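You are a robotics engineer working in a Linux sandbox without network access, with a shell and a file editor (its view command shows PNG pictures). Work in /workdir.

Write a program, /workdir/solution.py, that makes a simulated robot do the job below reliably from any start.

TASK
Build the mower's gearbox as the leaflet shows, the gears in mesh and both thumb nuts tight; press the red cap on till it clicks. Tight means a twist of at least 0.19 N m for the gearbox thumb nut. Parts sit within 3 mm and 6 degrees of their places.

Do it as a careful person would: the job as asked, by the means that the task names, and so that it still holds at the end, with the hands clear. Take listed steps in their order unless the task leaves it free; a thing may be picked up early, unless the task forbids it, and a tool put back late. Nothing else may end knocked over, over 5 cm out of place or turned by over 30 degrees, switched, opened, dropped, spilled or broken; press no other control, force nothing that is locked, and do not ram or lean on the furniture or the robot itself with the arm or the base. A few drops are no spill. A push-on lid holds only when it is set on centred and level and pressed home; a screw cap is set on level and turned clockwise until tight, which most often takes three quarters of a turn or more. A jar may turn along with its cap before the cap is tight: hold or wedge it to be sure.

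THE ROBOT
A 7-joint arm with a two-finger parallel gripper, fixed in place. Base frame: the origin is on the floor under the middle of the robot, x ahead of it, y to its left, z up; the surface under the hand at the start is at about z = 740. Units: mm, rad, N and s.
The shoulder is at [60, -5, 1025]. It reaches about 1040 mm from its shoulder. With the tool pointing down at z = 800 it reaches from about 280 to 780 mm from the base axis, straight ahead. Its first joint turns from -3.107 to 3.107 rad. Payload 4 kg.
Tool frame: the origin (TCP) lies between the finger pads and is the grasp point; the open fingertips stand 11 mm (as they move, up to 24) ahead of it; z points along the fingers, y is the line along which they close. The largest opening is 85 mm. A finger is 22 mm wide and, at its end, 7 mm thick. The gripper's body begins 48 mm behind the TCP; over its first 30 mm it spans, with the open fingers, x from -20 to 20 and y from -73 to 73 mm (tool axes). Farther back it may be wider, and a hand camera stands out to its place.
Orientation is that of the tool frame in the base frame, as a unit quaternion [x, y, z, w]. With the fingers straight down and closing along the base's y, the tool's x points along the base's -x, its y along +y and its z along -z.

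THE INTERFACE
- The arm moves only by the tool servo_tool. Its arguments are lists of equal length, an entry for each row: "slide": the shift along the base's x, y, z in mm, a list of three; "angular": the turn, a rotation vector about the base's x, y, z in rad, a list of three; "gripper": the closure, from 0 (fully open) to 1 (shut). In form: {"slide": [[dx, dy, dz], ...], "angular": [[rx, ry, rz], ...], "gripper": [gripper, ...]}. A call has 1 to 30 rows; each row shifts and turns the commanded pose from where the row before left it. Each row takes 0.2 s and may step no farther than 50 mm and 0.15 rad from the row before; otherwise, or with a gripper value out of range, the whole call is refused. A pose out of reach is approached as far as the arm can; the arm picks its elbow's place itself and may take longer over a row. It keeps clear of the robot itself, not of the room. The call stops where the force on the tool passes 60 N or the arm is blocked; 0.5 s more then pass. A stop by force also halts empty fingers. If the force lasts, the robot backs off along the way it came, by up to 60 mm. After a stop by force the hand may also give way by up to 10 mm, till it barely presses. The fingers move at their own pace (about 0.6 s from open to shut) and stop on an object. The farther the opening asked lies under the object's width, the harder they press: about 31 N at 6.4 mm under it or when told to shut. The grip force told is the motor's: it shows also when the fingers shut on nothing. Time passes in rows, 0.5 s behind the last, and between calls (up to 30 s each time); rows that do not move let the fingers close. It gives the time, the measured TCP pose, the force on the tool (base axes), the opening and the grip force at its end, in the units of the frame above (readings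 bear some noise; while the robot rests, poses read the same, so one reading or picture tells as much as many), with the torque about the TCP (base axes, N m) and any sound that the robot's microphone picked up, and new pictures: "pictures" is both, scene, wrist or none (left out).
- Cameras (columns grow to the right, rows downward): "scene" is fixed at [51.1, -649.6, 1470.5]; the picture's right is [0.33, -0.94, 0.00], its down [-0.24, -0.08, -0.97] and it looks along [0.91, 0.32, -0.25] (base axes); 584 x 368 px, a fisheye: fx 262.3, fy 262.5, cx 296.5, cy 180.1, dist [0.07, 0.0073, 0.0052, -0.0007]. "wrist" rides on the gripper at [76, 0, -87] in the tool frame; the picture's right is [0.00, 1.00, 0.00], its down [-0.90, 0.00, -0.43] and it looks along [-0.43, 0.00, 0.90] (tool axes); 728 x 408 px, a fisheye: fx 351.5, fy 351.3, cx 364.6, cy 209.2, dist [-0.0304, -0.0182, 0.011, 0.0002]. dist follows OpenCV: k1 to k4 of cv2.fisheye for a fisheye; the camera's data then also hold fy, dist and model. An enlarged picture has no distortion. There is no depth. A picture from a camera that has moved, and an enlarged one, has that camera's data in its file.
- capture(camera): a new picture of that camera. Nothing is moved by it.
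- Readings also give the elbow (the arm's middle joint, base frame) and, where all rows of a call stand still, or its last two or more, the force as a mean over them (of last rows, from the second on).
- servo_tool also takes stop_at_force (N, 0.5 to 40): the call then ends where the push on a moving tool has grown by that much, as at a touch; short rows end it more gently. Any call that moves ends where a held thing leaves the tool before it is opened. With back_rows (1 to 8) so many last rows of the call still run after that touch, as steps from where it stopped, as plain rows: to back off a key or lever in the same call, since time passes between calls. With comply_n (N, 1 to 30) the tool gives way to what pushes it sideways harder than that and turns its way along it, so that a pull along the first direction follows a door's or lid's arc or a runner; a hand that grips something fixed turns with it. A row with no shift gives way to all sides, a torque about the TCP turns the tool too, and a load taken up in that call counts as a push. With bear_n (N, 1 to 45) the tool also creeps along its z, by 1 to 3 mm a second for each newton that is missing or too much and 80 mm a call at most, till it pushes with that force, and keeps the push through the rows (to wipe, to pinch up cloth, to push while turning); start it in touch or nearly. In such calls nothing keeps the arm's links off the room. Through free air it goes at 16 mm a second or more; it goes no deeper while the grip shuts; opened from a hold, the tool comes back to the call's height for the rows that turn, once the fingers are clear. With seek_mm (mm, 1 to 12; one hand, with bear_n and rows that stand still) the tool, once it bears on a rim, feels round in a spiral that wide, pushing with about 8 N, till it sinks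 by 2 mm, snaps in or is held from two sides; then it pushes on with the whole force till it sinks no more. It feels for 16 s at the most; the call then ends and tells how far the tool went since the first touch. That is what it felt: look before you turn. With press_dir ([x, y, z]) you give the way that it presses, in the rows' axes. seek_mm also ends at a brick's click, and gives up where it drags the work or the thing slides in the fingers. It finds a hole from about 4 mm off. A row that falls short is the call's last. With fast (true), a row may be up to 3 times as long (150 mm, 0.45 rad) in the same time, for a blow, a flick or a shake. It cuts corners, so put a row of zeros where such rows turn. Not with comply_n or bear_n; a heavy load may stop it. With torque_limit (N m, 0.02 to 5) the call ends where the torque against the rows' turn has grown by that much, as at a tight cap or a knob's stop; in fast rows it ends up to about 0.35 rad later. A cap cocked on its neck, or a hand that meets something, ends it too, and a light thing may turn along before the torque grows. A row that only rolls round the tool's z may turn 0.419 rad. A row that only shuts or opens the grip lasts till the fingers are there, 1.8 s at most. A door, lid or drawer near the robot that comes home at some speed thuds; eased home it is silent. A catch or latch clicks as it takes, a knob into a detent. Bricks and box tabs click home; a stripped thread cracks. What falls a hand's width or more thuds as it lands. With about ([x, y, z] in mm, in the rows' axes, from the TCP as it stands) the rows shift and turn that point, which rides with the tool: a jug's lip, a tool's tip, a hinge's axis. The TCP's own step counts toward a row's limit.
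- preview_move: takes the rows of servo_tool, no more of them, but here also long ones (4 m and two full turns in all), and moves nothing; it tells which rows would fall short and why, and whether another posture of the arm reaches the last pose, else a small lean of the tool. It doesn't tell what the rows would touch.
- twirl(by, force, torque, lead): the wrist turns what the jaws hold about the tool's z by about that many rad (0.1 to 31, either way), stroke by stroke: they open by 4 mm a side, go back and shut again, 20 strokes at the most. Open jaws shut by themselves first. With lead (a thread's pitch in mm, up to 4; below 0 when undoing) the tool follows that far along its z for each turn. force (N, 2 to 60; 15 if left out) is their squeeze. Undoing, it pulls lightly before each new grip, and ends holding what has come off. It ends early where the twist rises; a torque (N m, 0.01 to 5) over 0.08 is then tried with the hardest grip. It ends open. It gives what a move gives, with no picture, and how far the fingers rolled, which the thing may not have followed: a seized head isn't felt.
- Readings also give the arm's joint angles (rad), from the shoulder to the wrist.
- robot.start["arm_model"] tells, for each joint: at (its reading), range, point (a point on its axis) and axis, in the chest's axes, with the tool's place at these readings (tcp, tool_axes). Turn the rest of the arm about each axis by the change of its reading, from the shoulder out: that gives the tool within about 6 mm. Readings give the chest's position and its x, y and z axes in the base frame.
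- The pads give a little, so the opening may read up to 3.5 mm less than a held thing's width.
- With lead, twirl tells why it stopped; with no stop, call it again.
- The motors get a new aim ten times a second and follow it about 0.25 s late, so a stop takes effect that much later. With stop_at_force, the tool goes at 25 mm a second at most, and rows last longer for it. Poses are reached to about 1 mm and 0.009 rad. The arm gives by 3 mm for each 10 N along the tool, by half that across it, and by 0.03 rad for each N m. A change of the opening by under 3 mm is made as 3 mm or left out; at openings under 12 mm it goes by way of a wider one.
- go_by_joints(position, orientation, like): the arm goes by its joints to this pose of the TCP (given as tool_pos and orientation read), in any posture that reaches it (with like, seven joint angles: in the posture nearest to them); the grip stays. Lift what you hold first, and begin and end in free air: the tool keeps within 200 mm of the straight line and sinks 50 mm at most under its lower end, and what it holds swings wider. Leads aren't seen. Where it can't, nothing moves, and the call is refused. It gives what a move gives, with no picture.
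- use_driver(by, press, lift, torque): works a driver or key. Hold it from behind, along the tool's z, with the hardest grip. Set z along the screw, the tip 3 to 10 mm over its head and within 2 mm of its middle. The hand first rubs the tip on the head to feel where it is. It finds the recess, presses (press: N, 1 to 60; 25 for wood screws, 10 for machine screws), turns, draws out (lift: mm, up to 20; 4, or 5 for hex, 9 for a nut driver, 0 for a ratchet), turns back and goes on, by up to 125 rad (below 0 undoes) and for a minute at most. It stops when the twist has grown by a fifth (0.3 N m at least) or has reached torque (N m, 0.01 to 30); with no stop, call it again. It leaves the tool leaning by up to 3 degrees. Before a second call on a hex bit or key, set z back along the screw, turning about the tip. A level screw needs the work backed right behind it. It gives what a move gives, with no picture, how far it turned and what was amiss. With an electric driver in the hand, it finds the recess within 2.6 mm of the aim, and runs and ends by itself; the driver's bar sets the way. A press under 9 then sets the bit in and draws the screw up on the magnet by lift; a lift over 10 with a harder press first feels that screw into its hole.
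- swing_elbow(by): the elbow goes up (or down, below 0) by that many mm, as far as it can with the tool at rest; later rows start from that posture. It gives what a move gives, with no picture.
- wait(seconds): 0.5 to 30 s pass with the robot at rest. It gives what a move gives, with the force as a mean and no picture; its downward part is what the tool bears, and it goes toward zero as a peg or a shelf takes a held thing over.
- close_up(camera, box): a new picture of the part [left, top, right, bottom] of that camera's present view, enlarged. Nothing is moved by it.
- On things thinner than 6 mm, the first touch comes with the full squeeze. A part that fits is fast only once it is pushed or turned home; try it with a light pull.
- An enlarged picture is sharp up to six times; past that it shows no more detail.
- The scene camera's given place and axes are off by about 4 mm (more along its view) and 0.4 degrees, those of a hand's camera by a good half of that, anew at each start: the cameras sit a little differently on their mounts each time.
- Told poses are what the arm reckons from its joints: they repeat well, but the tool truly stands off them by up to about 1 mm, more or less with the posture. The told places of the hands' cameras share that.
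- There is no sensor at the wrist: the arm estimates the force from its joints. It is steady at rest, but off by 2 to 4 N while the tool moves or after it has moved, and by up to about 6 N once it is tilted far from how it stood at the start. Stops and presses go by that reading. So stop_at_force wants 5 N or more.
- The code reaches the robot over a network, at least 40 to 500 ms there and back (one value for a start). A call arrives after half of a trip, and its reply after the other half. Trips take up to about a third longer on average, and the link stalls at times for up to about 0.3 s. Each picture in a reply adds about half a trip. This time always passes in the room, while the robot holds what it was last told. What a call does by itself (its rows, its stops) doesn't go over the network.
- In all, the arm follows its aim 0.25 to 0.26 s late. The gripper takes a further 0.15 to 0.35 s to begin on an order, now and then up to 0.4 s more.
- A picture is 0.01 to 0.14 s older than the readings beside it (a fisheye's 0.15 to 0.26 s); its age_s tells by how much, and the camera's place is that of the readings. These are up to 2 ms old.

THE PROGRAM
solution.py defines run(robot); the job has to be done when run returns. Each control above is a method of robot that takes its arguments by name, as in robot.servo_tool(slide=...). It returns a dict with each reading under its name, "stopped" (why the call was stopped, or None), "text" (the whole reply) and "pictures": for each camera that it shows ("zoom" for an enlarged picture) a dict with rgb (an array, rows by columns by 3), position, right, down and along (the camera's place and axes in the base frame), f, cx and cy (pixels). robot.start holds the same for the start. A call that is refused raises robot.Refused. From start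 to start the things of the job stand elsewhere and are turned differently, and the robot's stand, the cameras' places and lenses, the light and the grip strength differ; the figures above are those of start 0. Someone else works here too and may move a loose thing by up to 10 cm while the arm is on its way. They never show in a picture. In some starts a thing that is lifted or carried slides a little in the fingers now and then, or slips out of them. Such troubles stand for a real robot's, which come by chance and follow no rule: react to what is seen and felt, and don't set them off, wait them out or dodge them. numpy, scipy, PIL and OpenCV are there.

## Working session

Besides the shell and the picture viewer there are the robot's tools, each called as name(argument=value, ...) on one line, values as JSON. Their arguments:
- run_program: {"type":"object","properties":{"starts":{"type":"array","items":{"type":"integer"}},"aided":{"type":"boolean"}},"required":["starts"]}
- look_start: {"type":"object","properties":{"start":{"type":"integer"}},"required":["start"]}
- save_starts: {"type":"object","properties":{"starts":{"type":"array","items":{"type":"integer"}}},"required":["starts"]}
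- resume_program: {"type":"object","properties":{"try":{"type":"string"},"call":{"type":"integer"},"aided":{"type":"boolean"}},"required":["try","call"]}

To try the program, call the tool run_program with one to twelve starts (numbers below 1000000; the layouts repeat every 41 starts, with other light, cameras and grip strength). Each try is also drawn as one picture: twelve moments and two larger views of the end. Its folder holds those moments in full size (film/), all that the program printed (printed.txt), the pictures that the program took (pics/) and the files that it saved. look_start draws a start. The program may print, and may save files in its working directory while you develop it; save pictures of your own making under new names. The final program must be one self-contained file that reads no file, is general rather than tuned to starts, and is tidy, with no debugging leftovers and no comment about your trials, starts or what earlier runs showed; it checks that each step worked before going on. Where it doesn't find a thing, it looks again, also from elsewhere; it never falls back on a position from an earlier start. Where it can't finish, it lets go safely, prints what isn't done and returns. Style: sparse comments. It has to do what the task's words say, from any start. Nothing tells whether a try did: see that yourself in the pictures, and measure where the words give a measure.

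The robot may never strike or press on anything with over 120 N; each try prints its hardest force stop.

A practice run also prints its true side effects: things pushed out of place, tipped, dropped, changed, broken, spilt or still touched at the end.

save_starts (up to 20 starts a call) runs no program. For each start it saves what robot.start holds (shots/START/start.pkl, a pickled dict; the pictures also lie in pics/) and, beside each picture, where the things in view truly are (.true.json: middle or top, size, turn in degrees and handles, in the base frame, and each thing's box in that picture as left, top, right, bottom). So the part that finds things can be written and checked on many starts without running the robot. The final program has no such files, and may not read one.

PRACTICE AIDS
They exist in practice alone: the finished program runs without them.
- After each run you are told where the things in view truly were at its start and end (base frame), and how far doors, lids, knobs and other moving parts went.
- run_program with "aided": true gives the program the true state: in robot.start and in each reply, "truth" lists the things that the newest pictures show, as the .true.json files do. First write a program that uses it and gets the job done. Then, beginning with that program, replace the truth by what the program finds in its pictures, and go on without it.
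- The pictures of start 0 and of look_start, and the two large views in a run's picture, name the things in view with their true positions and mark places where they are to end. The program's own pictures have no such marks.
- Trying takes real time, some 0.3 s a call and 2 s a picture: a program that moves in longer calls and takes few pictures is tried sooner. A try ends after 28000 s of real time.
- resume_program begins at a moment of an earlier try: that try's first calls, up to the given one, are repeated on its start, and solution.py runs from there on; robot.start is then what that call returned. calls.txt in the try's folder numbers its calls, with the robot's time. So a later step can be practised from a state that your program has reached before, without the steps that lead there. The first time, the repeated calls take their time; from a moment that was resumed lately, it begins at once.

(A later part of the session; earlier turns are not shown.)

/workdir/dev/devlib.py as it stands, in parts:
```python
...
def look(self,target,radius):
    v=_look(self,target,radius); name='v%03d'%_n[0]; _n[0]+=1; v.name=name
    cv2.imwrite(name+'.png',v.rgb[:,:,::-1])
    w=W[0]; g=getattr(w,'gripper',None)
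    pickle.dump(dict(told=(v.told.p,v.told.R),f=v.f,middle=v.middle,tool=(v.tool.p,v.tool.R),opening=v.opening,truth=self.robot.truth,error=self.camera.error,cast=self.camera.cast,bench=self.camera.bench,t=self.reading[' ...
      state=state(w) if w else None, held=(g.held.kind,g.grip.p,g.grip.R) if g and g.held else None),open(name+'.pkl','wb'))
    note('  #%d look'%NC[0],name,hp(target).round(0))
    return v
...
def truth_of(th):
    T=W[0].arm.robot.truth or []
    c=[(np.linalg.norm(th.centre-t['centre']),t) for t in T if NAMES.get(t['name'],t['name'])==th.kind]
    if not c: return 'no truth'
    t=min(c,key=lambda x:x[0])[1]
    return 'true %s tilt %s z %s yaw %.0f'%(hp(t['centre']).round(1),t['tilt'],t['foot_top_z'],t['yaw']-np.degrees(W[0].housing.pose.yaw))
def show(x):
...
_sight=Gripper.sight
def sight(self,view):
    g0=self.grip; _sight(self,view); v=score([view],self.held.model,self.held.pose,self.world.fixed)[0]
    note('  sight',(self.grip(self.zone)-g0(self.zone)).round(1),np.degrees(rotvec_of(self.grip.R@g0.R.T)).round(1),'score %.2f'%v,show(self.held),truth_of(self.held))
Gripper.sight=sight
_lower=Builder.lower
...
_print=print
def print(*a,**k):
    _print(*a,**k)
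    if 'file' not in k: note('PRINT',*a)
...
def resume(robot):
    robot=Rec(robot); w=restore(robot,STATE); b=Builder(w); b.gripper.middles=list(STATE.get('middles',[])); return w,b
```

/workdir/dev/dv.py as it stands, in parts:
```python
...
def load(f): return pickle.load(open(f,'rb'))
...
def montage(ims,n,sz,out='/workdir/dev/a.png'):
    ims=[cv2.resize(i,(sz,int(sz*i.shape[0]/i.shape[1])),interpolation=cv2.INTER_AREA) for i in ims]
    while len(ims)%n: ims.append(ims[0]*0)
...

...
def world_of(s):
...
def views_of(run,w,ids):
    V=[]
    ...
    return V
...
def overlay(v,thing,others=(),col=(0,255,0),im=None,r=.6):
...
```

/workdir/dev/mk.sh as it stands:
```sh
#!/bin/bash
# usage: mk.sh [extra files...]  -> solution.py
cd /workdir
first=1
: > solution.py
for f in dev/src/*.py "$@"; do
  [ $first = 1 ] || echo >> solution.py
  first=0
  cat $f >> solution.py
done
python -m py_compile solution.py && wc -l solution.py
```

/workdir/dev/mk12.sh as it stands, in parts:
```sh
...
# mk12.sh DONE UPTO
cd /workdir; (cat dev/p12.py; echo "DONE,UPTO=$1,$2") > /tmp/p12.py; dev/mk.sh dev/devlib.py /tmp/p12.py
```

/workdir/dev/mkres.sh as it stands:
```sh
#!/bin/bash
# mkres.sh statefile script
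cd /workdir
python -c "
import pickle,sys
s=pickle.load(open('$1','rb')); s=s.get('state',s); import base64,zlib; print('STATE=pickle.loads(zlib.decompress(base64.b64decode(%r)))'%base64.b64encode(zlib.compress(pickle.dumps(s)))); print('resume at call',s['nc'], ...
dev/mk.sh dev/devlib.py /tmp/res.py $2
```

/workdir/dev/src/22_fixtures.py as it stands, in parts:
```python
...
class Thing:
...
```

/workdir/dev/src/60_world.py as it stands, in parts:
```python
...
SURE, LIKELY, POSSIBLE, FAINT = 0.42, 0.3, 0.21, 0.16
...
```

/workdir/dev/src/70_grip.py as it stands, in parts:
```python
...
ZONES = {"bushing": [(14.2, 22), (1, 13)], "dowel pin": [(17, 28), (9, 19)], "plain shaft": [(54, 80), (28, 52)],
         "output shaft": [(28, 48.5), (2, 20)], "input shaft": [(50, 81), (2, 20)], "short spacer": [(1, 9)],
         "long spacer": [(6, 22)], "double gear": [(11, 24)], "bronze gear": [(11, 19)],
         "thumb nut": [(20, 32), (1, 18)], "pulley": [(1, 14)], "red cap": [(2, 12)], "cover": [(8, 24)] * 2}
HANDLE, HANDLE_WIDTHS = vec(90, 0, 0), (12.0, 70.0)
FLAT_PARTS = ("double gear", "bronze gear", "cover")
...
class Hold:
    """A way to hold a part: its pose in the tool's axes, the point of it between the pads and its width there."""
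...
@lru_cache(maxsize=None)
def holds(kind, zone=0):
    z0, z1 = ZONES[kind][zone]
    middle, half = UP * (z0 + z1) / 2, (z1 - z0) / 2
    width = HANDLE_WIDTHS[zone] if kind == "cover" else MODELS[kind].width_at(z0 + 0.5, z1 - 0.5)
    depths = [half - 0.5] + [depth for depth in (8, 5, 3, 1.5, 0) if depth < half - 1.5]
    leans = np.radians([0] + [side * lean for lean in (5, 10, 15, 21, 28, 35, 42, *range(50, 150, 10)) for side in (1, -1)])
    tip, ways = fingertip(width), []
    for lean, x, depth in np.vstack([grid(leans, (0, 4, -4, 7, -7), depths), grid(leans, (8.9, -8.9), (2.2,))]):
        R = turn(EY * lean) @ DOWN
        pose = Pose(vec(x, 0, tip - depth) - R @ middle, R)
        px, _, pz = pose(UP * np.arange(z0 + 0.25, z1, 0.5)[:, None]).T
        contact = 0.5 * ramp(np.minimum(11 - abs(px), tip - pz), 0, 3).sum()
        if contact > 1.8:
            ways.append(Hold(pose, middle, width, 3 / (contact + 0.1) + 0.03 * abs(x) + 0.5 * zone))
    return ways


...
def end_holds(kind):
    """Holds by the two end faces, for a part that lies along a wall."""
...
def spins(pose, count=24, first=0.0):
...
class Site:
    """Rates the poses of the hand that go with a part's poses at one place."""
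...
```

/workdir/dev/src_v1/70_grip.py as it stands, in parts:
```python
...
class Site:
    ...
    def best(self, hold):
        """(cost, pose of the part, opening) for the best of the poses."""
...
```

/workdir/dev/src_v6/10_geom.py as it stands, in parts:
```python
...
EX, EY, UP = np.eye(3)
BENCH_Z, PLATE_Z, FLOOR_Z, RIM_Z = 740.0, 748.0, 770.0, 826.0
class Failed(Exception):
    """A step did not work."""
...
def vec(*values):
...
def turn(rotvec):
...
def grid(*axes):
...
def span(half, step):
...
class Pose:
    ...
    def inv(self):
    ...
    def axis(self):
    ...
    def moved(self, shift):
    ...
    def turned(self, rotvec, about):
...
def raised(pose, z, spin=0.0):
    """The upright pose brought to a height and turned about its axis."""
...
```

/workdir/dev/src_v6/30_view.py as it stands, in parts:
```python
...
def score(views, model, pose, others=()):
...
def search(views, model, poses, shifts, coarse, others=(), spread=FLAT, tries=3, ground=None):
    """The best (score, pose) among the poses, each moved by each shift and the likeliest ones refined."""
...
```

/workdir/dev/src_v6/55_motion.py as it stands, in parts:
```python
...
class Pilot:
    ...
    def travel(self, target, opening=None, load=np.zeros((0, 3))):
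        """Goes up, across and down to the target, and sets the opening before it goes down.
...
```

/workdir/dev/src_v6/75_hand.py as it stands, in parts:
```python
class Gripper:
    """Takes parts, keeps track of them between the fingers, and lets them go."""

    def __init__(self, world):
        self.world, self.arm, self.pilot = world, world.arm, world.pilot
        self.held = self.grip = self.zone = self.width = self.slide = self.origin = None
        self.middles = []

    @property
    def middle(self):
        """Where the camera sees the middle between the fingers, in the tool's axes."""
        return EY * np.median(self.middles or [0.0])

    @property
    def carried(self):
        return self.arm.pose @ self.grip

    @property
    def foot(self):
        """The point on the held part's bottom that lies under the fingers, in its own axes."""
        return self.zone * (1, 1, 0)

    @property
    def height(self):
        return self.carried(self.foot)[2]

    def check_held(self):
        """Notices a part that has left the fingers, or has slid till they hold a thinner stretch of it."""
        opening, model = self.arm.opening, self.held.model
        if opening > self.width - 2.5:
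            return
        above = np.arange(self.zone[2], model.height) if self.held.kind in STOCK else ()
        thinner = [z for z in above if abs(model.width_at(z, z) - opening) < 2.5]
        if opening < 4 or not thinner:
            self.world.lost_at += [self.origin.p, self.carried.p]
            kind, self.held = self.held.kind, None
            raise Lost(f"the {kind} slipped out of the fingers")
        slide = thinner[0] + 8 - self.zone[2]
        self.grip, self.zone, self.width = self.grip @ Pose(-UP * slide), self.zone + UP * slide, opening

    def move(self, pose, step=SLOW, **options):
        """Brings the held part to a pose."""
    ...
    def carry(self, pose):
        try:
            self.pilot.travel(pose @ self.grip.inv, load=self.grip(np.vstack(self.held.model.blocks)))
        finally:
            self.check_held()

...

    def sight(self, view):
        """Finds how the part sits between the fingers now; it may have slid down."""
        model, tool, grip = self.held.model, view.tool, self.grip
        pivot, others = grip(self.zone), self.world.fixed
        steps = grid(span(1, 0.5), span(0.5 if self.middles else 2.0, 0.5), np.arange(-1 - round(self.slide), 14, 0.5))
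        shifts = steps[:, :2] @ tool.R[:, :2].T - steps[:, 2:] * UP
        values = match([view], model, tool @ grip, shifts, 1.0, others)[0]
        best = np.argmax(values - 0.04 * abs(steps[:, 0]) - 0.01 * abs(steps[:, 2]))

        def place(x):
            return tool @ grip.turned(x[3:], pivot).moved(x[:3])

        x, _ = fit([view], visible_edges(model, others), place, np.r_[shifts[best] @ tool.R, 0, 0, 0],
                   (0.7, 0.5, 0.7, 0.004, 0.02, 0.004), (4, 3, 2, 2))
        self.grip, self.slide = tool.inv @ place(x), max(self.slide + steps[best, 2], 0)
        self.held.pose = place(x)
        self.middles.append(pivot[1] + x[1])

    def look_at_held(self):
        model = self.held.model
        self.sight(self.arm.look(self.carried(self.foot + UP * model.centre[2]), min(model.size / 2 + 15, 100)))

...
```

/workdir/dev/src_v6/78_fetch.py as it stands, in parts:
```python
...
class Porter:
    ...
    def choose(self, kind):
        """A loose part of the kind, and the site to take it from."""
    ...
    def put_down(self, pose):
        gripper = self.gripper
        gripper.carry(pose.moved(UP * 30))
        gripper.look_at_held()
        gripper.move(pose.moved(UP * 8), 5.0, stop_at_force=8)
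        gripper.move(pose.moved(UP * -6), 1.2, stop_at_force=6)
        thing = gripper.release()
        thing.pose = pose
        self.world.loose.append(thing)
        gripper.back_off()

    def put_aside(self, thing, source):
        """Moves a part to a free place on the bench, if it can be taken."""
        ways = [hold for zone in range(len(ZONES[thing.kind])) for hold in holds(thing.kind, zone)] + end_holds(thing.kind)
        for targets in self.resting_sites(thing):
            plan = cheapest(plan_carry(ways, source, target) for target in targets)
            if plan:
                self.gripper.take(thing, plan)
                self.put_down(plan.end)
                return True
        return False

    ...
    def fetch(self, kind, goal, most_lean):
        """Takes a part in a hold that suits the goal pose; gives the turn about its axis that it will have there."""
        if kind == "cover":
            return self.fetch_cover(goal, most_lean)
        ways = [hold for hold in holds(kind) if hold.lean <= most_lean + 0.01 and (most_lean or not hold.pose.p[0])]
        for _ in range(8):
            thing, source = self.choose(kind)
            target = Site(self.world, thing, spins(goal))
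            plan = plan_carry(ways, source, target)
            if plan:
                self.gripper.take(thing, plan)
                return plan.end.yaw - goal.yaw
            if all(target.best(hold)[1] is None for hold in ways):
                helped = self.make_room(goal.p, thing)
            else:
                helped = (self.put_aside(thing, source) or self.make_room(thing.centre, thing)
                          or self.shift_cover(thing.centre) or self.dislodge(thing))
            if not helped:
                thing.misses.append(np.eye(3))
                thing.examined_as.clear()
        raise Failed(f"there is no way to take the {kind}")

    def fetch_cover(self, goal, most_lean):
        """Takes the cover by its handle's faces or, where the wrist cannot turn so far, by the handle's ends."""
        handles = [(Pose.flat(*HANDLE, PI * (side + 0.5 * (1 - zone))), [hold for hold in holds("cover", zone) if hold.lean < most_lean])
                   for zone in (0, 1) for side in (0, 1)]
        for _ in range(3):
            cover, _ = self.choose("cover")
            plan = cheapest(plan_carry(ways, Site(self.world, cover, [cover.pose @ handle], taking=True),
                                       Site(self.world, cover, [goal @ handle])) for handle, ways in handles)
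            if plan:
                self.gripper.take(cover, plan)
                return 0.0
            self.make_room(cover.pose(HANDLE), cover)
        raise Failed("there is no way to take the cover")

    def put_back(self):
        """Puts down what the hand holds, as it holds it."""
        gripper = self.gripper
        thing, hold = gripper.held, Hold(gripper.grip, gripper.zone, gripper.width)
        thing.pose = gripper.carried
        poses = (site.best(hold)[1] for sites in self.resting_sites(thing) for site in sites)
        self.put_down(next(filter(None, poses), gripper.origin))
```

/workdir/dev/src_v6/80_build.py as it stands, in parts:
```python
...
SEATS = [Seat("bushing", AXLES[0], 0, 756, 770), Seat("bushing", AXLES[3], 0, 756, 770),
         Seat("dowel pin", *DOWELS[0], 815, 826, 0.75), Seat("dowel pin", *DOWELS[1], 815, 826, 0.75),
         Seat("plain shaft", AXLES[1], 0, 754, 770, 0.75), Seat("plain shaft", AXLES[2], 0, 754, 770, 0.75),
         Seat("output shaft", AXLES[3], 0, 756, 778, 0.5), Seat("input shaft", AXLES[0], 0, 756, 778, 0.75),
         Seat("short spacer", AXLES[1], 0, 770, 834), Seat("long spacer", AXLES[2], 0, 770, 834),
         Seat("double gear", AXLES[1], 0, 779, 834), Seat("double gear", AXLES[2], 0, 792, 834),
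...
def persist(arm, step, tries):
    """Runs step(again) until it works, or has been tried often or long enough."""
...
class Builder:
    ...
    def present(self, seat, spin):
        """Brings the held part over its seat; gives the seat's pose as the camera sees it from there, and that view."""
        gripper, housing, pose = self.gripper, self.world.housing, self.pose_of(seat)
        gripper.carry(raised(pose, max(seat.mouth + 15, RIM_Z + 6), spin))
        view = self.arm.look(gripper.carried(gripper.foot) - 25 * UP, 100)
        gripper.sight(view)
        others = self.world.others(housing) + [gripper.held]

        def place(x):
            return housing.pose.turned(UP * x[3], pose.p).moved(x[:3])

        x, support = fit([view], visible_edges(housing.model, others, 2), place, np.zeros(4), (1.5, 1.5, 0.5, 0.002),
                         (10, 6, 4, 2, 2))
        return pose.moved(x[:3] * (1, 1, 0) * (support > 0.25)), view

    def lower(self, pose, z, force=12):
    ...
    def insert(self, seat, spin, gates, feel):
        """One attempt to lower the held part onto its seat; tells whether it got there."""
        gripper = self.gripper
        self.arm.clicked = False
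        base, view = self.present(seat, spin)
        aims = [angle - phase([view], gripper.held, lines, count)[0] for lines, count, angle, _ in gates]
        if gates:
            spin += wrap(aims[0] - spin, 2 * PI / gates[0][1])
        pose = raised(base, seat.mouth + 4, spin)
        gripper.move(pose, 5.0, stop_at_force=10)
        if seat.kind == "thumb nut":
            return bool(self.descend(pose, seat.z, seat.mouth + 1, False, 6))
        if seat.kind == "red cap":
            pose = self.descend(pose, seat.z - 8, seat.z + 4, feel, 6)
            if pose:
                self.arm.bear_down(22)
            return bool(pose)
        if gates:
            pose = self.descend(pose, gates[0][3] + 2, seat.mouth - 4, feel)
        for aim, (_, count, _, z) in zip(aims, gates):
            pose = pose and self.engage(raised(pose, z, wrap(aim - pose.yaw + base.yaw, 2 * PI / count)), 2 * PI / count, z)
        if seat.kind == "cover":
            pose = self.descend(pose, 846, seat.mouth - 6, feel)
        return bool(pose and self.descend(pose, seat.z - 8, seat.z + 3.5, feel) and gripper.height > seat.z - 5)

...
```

```bash
cd /workdir && python - <<'E'
def edit(p,*pairs):
    s=open(p).read()
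    for a,b in pairs:
        assert s.count(a)==1,(a,s.count(a))
        s=s.replace(a,b)
    open(p,'w').write(s)
edit('dev/src/75_hand.py',
('''    def check_held(self):''','''    @property
    def hold(self):
        return Hold(self.grip, self.zone, self.width)

    def swung(self, angle):
        """The grip after the part has turned about the line between the pads."""
        return self.grip.turned(EY * angle, self.grip(self.zone))

    def check_held(self):'''),
('''        try:
            self.pilot.travel(pose @ self.grip.inv, load=self.grip(np.vstack(self.held.model.blocks)))
''','''        points = np.vstack(self.held.model.blocks)
        swings = span(1.2, 0.4) if "shaft" in self.held.kind and self.carried.axis[2] < 0.8 else [0]
        try:
            self.pilot.travel(pose @ self.grip.inv, load=np.vstack([self.swung(angle)(points) for angle in swings]))
'''),
('''    def sight(self, view):
        """Finds how the part sits between the fingers now; it may have slid down."""
        model, tool, grip = self.held.model, view.tool, self.grip
''','''    def sight(self, view):
        """Finds how the part sits between the fingers now; tells whether it has swung round in them."""
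        model, tool = self.held.model, view.tool
        value = self.follow_slide(view)
        if value > LIKELY or model.height < 2 * model.radius:
            return False
        shifts = grid(span(4, 1), (0,), span(4, 1)) @ tool.R.T
        grips = [tool @ self.swung(angle) for angle in span(2.2, 0.04)]
        rival, pose = search([view], model, grips, shifts, 1.5, self.world.fixed, vec(1, 1, 1, 0.01, 0.01, 0.01), 5)
        if rival < max(LIKELY, 1.5 * value) or pose.axis @ self.held.pose.axis > 0.995:
            return False
        self.grip = tool.inv @ pose
        self.follow_slide(view)
        return True

    def follow_slide(self, view):
        """Fits the held part, which may have slid down, to the view; gives the score."""
        model, tool, grip = self.held.model, view.tool, self.grip
'''),
('''        self.middles.append(pivot[1] + x[1])
''','''        value = score([view], model, self.held.pose, others)[0]
        self.middles += [pivot[1] + x[1]] * int(value > POSSIBLE)
        return value
'''),
('''        self.sight(self.arm.look(''','''        return self.sight(self.arm.look('''))
edit('dev/src/78_fetch.py',
('''        gripper.carry(pose.moved(UP * 30))
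        gripper.look_at_held()
''','''        for _ in range(3):
            gripper.carry(pose.moved(UP * 30))
            if not gripper.look_at_held():
                break
'''),
('''        thing, hold = gripper.held, Hold(gripper.grip, gripper.zone, gripper.width)
''','''        thing, hold = gripper.held, gripper.hold
'''))
edit('dev/src/80_build.py',
('''        """Brings the held part over its seat; gives the seat's pose as the camera sees it from there, and that view."""
''','''        """Brings the held part over its seat; gives the seat's pose as the camera sees it from there, that view,
        and the part's turn."""
'''),
('''        gripper.carry(raised(pose, max(seat.mouth + 15, RIM_Z + 6), spin))
        view = self.arm.look(gripper.carried(gripper.foot) - 25 * UP, 100)
        gripper.sight(view)
''','''        for _ in range(3):
            gripper.carry(raised(pose, max(seat.mouth + 15, RIM_Z + 6), spin))
            view = self.arm.look(gripper.carried(gripper.foot) - 25 * UP, 100)
            if not gripper.sight(view):
                break
            _, end, _ = Site(self.world, gripper.held, spins(pose)).best(gripper.hold)
            if end is None or gripper.hold.lean > seat.lean + 0.05:
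                raise Failed(f"the {seat.kind} swung round in the fingers")
            spin = end.yaw - pose.yaw
'''),
('''(support > 0.25)), view
''','''(support > 0.25)), view, spin
'''),
('base, view = self.present(seat, spin)','base, view, spin = self.present(seat, spin)'))
edit('dev/devlib.py',("g0=self.grip; _sight(self,view);","g0=self.grip; r=_sight(self,view);"),
("show(self.held),truth_of(self.held))\nGripper.sight","show(self.held),truth_of(self.held),'SWUNG'*r); return r\nGripper.sight"))
E
cd dev; cat > t32.py <<'E'
from dv import *
run='/workdir/runs/055_start68'; ims=[]
for i in (68,69,70,71,82,83,84,85,86,96,97,98):
    d=load(run+'/v%03d.pkl'%i); w=world_of(d['state']); H=w.housing.pose; v=views_of(run,w,[i])[0]
    g=Gripper(w); k,p,R=d['held']; g.held=Thing(k,Pose()); g.grip=Pose(p,R); g.zone=UP*65.5; g.slide=0.; g.middles=list(d['state']['middles'])
    t0=time.time(); r=g.sight(v); T=[t for t in v.truth if t['name']==k]
    print(i,r,H.inv(g.held.centre),'tilt %.0f score %.2f lean %.0f'%(np.degrees(g.held.tilt),score([v],g.held.model,g.held.pose,w.fixed)[0],np.degrees(g.hold.lean)),'true',T and (H.inv(T[0]['centre']).round(1),T[0]['tilt']),'%.1fs'%(time.time()-t0))
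    ims.append(overlay(v,g.held,r=1))
montage(ims,4,320)
E
python t32.py
```

```text
68 True [ -4.57   0.43 889.35] tilt 55 score 0.44 lean 13 true (array([-16.2,   1.1, 889. ]), 39) 1.0s
69 True [  3.89   1.23 874.12] tilt 33 score 0.52 lean 75 true (array([-12. ,   1.1, 909. ]), 84) 0.7s
70 True [-12.91  -0.7  899.83] tilt 78 score 0.54 lean 36 true (array([-12.7,   0.4, 923. ]), 101) 0.6s
71 True [-391.73  -57.9   842.88] tilt 124 score 0.55 lean 165 true (array([-410. ,  -62.5,  863. ]), 109) 0.6s
82 True [ -8.48  -0.41 888.  ] tilt 39 score 0.72 lean 3 true (array([ -9.9,   0.4, 888. ]), 38) 0.6s
83 True [  0.88   1.22 869.92] tilt 55 score 0.71 lean 13 true (array([  0. ,   1.8, 870. ]), 55) 0.7s
84 True [ -7.78  -0.14 889.07] tilt 57 score 0.46 lean 15 true (array([ -8.4,   0.4, 895. ]), 38) 0.6s
85 True [  7.96  -0.48 897.33] tilt 117 score 0.53 lean 159 true (array([-11.3,   0.4, 902. ]), 79) 0.6s
86 True [-410.05  -63.74  845.95] tilt 115 score 0.51 lean 73 true (array([-408.6,  -62.5,  852. ]), 122) 0.7s
96 True [  7.93   0.9  889.99] tilt 34 score 0.51 lean 76 true (array([-13.4,   1.1, 887. ]), 30) 0.7s
97 True [-11.1    1.92 867.99] tilt 53 score 0.61 lean 11 true (array([ -9.9,   1.8, 874. ]), 34) 0.7s
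98 True [  5.32   0.36 890.76] tilt 36 score 0.44 lean 78 true (array([-11.3,   0.4, 902. ]), 37) 0.7s
```

View /workdir/dev/a.png

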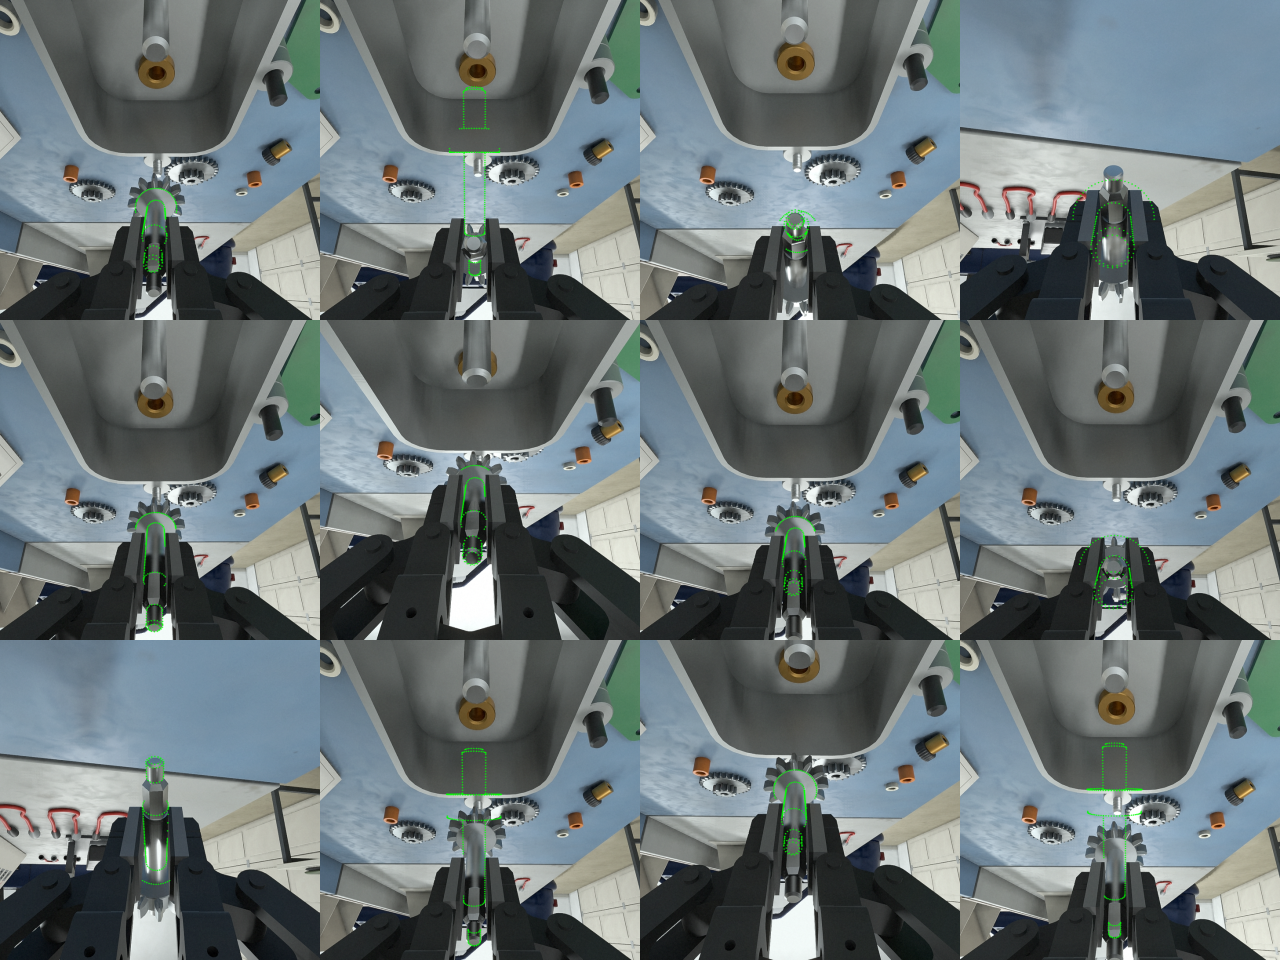

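```bash
cd /workdir && cp dev/src_v6/75_hand.py dev/src_v6/78_fetch.py dev/src_v6/80_build.py dev/src/ && cat > dev/ed2.py <<'E'
def edit(p,*pairs):
    s=open(p).read()
    for a,b in pairs:
        assert s.count(a)==1,(a,s.count(a))
        s=s.replace(a,b)
    open(p,'w').write(s)
E
python - <<'E'
import sys; sys.path.insert(0,'dev')
from ed2 import edit
edit('dev/src/70_grip.py',
('''HANDLE, HANDLE_WIDTHS''','''# A heavy shaft that lies would swing round in a hold far from its centre of mass.
LYING_ZONES = ZONES | {"input shaft": [(38, 62), (50, 81), (2, 20)]}
HANDLE, HANDLE_WIDTHS'''),
('''def holds(kind, zone=0):
    z0, z1 = ZONES[kind][zone]
''','''def holds(kind, zone=0, lying=False):
    z0, z1 = (LYING_ZONES if lying else ZONES)[kind][zone]
'''))
edit('dev/src/75_hand.py',
('''        """Finds how the part sits between the fingers now; it may have slid down."""
''','''        """Finds how the part sits between the fingers now, as it may have slid down; tells whether it is
        still about as it was taken."""
'''),
('''        self.grip, self.slide = tool.inv @ place(x), max(self.slide + steps[best, 2], 0)
        self.held.pose = place(x)
        self.middles.append(pivot[1] + x[1])
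''','''        if "shaft" in self.held.kind and score([view], model, place(x), others)[0] < (POSSIBLE + LIKELY) / 2:
            return False
        self.grip, self.slide = tool.inv @ place(x), max(self.slide + steps[best, 2], 0)
        self.held.pose = place(x)
        self.middles.append(pivot[1] + x[1])
        return True
'''),
('''        self.sight(self.arm.look(''','''        return self.sight(self.arm.look('''))
edit('dev/src/78_fetch.py',
('''        gripper.look_at_held()
        gripper.move(pose.moved(UP * 8), 5.0, stop_at_force=8)
        gripper.move(pose.moved(UP * -6), 1.2, stop_at_force=6)
''','''        depth = 6 if gripper.look_at_held() else 50
        gripper.move(pose.moved(UP * 8), 5.0, stop_at_force=8)
        gripper.move(pose.moved(UP * -depth), 1.2, stop_at_force=6)
'''),
('''        ways = [hold for zone in range(len(ZONES[thing.kind])) for hold in holds(thing.kind, zone)] + end_holds(thing.kind)
''','''        zones = range(len((LYING_ZONES if thing.lies else ZONES)[thing.kind]))
        ways = [hold for zone in zones for hold in holds(thing.kind, zone, thing.lies)] + end_holds(thing.kind)
'''),
('''        ways = [hold for hold in holds(kind) if hold.lean <= most_lean + 0.01 and (most_lean or not hold.pose.p[0])]
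        for _ in range(8):
            thing, source = self.choose(kind)
''','''        for _ in range(8):
            thing, source = self.choose(kind)
            ways = [hold for hold in holds(kind, 0, thing.lies) if hold.lean <= most_lean + 0.01 and (most_lean or not hold.pose.p[0])]
'''))
edit('dev/src/22_fixtures.py',
('''    @property
    def freedom(self):''','''    @property
    def lies(self):
        return abs(self.pose.axis[2]) < 0.85

    @property
    def freedom(self):'''))
edit('dev/src/80_build.py',
('''        gripper.sight(view)
''','''        if not gripper.sight(view):
            raise Failed(f"the {seat.kind} has swung round in the fingers")
'''))
edit('dev/devlib.py',("'SWUNG'*r)","'SWUNG'*(not r))"))
E
for d in runs/0[345]*; do [ -f $d/log.txt ] && echo -n "$(basename $d | cut -c10-):$(grep -o 'g1.00 .* w 1[12]\.[0-9] [0-9.]*' $d/log.txt | head -1 | awk '{print $NF}') "; done; echo; grep STATE runs/055_start68/log.txt | sed -n 7,9p; cat dev/p2.py
```

```text
13:25.6 15:29.1 16:32.0 17:23.9 18:39.9 9:30.3 19:32.4 20:27.7 21:33.5 22:42.7 23:33.9 24:41.7 22: 22:43.3 25:39.8 26:40.6 27:35.6 28:33.9 29:44.5 11:35.0 12:38.7 22:42.5 6:34.8 7:44.0 8:38.4 41:33.6 42:22.5 43:20.6 44:42.3 45:37.9 46:29.1 45:38.0 47:32.9 48:21.8 49:26.6 50:37.9 51:32.8 49: 52:20.5 53:27.5 54:34.7 55:39.7 56:22.2 57:35.2 58:38.7 59:42.8 60:41.8 61:26.7 62:37.8 64:44.3 59: 103:30.4 63:36.6 52: 52: 52: 52: 52: 52:20.7 52:21.2 38: 38: 38: 38: 65:29.1 66:24.8 67:36.5 68:20.9 69:37.0 70:31.9 
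STATE 06 call 269
STATE 07 call 292
STATE 08 call 538
def run(robot):
    w,b=resume(robot); g=b.gripper; arm=w.arm
    for k,seat in enumerate(SEATS[:10]):
        note('=====',k,seat.kind)
        spin=b.fetch(seat); pose=b.present(seat,spin)
        at=lambda z: pose.moved(UP*(z-pose.p[2]))
        def st(tag,s): note('  @',tag,s,'part-seat',(g.carried.p-pose.p).round(2),'z %.1f'%g.carried.p[2],'tilt %.1f'%np.degrees(np.arccos(g.carried.axis[2])))
        st('near',g.move(at(seat.mouth+5),5.0,stop_at_force=10))
        st('near',g.move(at(seat.mouth+4),5.0,stop_at_force=10))
        st('in',g.move(pose.moved(-6*UP),2.0,stop_at_force=12))
        st('push',g.move(g.carried.moved(-8*UP),1.0,stop_at_force=15))
        th=g.let_go(70); th.pose=pose; w.fixed.append(th)
        v=arm.look(th.centre,60)
        note('  seated',truth_of(th),'score %.2f'%score([v],th.model,th.pose,w.others(th))[0],hp(refine([v],th.model,th.pose,vec(.3,.3,4,.01,.01,.01),3,w.others(th)).p))
        save_state(w,'%02d'%(k+1))
```

```bash
cd /workdir && cat > dev/p13.py <<'E'
import signal
def _alarm(*a): _print('TIME CAP'); raise SystemExit
signal.signal(signal.SIGALRM,_alarm); signal.alarm(900)
def run(robot):
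    w,b=resume(robot); k=len(w.fixed)-2
    try:
        for seat in SEATS[k:k+N]: persist(w.arm,partial(b.install,seat),3)
    except Failed as e: print(e)
E
cat > dev/mk13.sh <<'E'
#!/bin/bash
# mk13.sh state N
cd /workdir; (cat dev/p13.py; echo "N=$2") > /tmp/p13.py; dev/mkres.sh $1 /tmp/p13.py
E
chmod +x dev/mk13.sh; dev/mk13.sh runs/055_start68/state_07.pkl 1
```

```text
2610 solution.pyresume at call 292
```

resume_program(try="055_start68", call=292, aided=true)

```text
start 68: the program ran to its end; ended at 658 s after 55 calls; force stops 0; side effects: none; picture: runs/056_start68/film.png
truly, at the start (base frame, mm): bronze bushing middle [72.0, 698.0, 751.0], turned 40.0 degrees; plain shaft middle [657.0, 255.0, 788.0], turned -22.0 degrees; dowel pin middle [678.0, 343.0, 754.0], turned -46.0 degrees; bronze bushing middle [92.0, 481.0, 751.0], turned -151.0 degrees; plain shaft middle [697.0, 238.0, 788.0], turned -22.0 degrees; dowel pin middle [615.0, 439.0, 754.0], turned -45.0 degrees; short spacer middle [82.0, 559.0, 744.0], turned -46.0 degrees; double gear middle [296.0, 765.0, 752.0], turned -132.0 degrees; long spacer middle [366.0, 714.0, 751.0], turned 104.0 degrees; long spacer middle [134.0, 509.0, 751.0], turned -52.0 degrees; double gear middle [225.0, 575.0, 752.0], turned 113.0 degrees; short spacer middle [511.0, 524.0, 744.0], turned 142.0 degrees; input shaft middle [646.0, 95.0, 755.0], turned -33.0 degrees; output shaft middle [479.0, 112.0, 780.0], turned -37.0 degrees; bronze gear middle [564.0, 31.0, 749.0], turned 142.0 degrees; gearbox cover middle [375.0, 275.0, 752.0], turned -45.0 degrees
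truly, at the end (base frame, mm): bronze bushing middle [545.0, 333.0, 767.0], turned 35.0 degrees; plain shaft middle [460.0, 417.0, 794.0], turned -67.0 degrees; dowel pin middle [598.0, 365.0, 829.0], turned -121.0 degrees; bronze bushing middle [417.0, 459.0, 767.0], turned 100.0 degrees; plain shaft middle [502.0, 375.0, 794.0], turned -143.0 degrees; dowel pin middle [402.0, 388.0, 829.0], turned -104.0 degrees; short spacer middle [82.0, 559.0, 744.0], turned -46.0 degrees; double gear middle [296.0, 765.0, 752.0], turned -132.0 degrees; long spacer middle [366.0, 714.0, 751.0], turned 104.0 degrees; long spacer middle [134.0, 509.0, 751.0], turned -52.0 degrees; double gear middle [225.0, 575.0, 752.0], turned 113.0 degrees; short spacer middle [511.0, 524.0, 744.0], turned 142.0 degrees; input shaft middle [417.0, 459.0, 810.0], turned 15.0 degrees; output shaft middle [545.0, 333.0, 796.0], turned -66.0 degrees; bronze gear middle [564.0, 31.0, 749.0], turned 142.0 degrees; gearbox cover middle [375.0, 275.0, 752.0], turned -45.0 degrees
```

```bash
cd /workdir && grep -v "^  #" runs/056*/log.txt | cut -c1-180 | grep -v "^< locate\|^> loc\|^> insp" | head -40
```

```text
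===== 7 input shaft t 540.6
> fetch input shaft <P [  0.   0. 756.]> 0.75
> gather input shaft 1
> examine <input shaft [419.  -95.7 755.4] tilt 102 trust 0.61> input shaft
< examine None <input shaft [418.9 -95.8 755.2] tilt 102 trust 0.62> true [418.8 -95.1 755. ] tilt 103 z [715.0, 795.0] yaw 12 9s
< gather [<input shaft [418.9 -95.8 755.2] tilt 102 trust 0.62>] 9s
< inspect [v067] <input shaft [419.2 -95.5 755.1] tilt 103 trust 0.51> true [418.8 -95.1 755. ] tilt 103 z [715.0, 795.0] yaw 12 3s
> put_aside <input shaft [419.2 -95.5 755.8] tilt 103 trust 0.51> Site
> take <input shaft [419.2 -95.5 755.8] tilt 103 trust 0.51> <plan 2.29 lean 50 x 0 holdcost 0.21 open 28>
< take None <input shaft [419.  -96.5 755.5] tilt 101 trust 0.51> true [418.8 -95.1 755. ] tilt 103 z [715.0, 795.0] yaw 12 8s
  sight [-0.1  0.1  0.3] [ 0.1  0.1 -0.1] score 0.43 <input shaft [-400.4  -59.8  824.4] tilt 0 trust 0.51> true [-399.4  -59.   823. ] tilt 2 z [768.0, 878.0] yaw 195 
> release
< release <input shaft [-400.7  -60.   795.5] tilt 0 trust 0.51> 0s
< put_aside True <input shaft [-400.  -60.  794.] tilt 0 trust 0.51> true [-399.4  -59.   823. ] tilt 2 z [768.0, 878.0] yaw 195 21s
> gather input shaft 1
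< gather [<input shaft [-400.  -60.  794.] tilt 0 trust 0.51>] 0s
< inspect [v071] <input shaft [-399.3  -59.9  794. ] tilt 0 trust 0.56> true [-400.1  -59.7  794. ] tilt 0 z [740.0, 848.0] yaw 195 5s
> take <input shaft [-399.3  -59.9  794. ] tilt 0 trust 0.56> <plan 0.49 lean -5 x 0 holdcost 0.10 open 28>
< take None <input shaft [-398.8  -59.9  794. ] tilt 0 trust 0.56> true [-400.1  -59.7  794. ] tilt 0 z [740.0, 848.0] yaw 195 7s
< fetch 0.00 46s
> insert input shaft 0.00 []
> present input shaft 0.00
  sight [-0.6 -0.   2.3] [ 0.  -0.4  0. ] score 0.56 <input shaft [ -0.2   0.3 883.7] tilt 0 trust 0.56> true [  0.    0.4 886. ] tilt 0 z [832.0, 940.0] yaw 60 
< present [<P [  0.    0.1 756. ]> v074] 6s
  @ lower to 748.0: height 754.1 off [-0.8  0.1] rot [0.2 0.2 0.2]
< insert True 10s
> release
< release <input shaft [ -0.3  -0.3 808.1] tilt 0 trust 0.56> 1s
> settle input shaft
> find_at input shaft True
< find_at <input shaft [ -0.2  -0.5 809.8] tilt 0 trust 0.79> 2s
< settle True 2s
STATE 08 call 347
```

```bash
cd /workdir && cat dev/mk.sh && ls dev/src && wc -l dev/src/*.py && ls runs | tail -5
```

```text
#!/bin/bash
# usage: mk.sh [extra files...]  -> solution.py
cd /workdir
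first=1
: > solution.py
for f in dev/src/*.py "$@"; do
  [ $first = 1 ] || echo >> solution.py
  first=0
  cat $f >> solution.py
done
python -m py_compile solution.py && wc -l solution.py
10_geom.py
20_shape.py
22_fixtures.py
25_hand.py
30_view.py
50_arm.py
55_motion.py
60_world.py
70_grip.py
75_hand.py
78_fetch.py
80_build.py
   169 dev/src/10_geom.py
   195 dev/src/20_shape.py
   135 dev/src/22_fixtures.py
    72 dev/src/25_hand.py
   301 dev/src/30_view.py
   158 dev/src/50_arm.py
   116 dev/src/55_motion.py
   547 dev/src/60_world.py
   125 dev/src/70_grip.py
   132 dev/src/75_hand.py
   224 dev/src/78_fetch.py
   301 dev/src/80_build.py
  2475 total
055_start67
055_start68
055_start69
055_start70
056_start68
```

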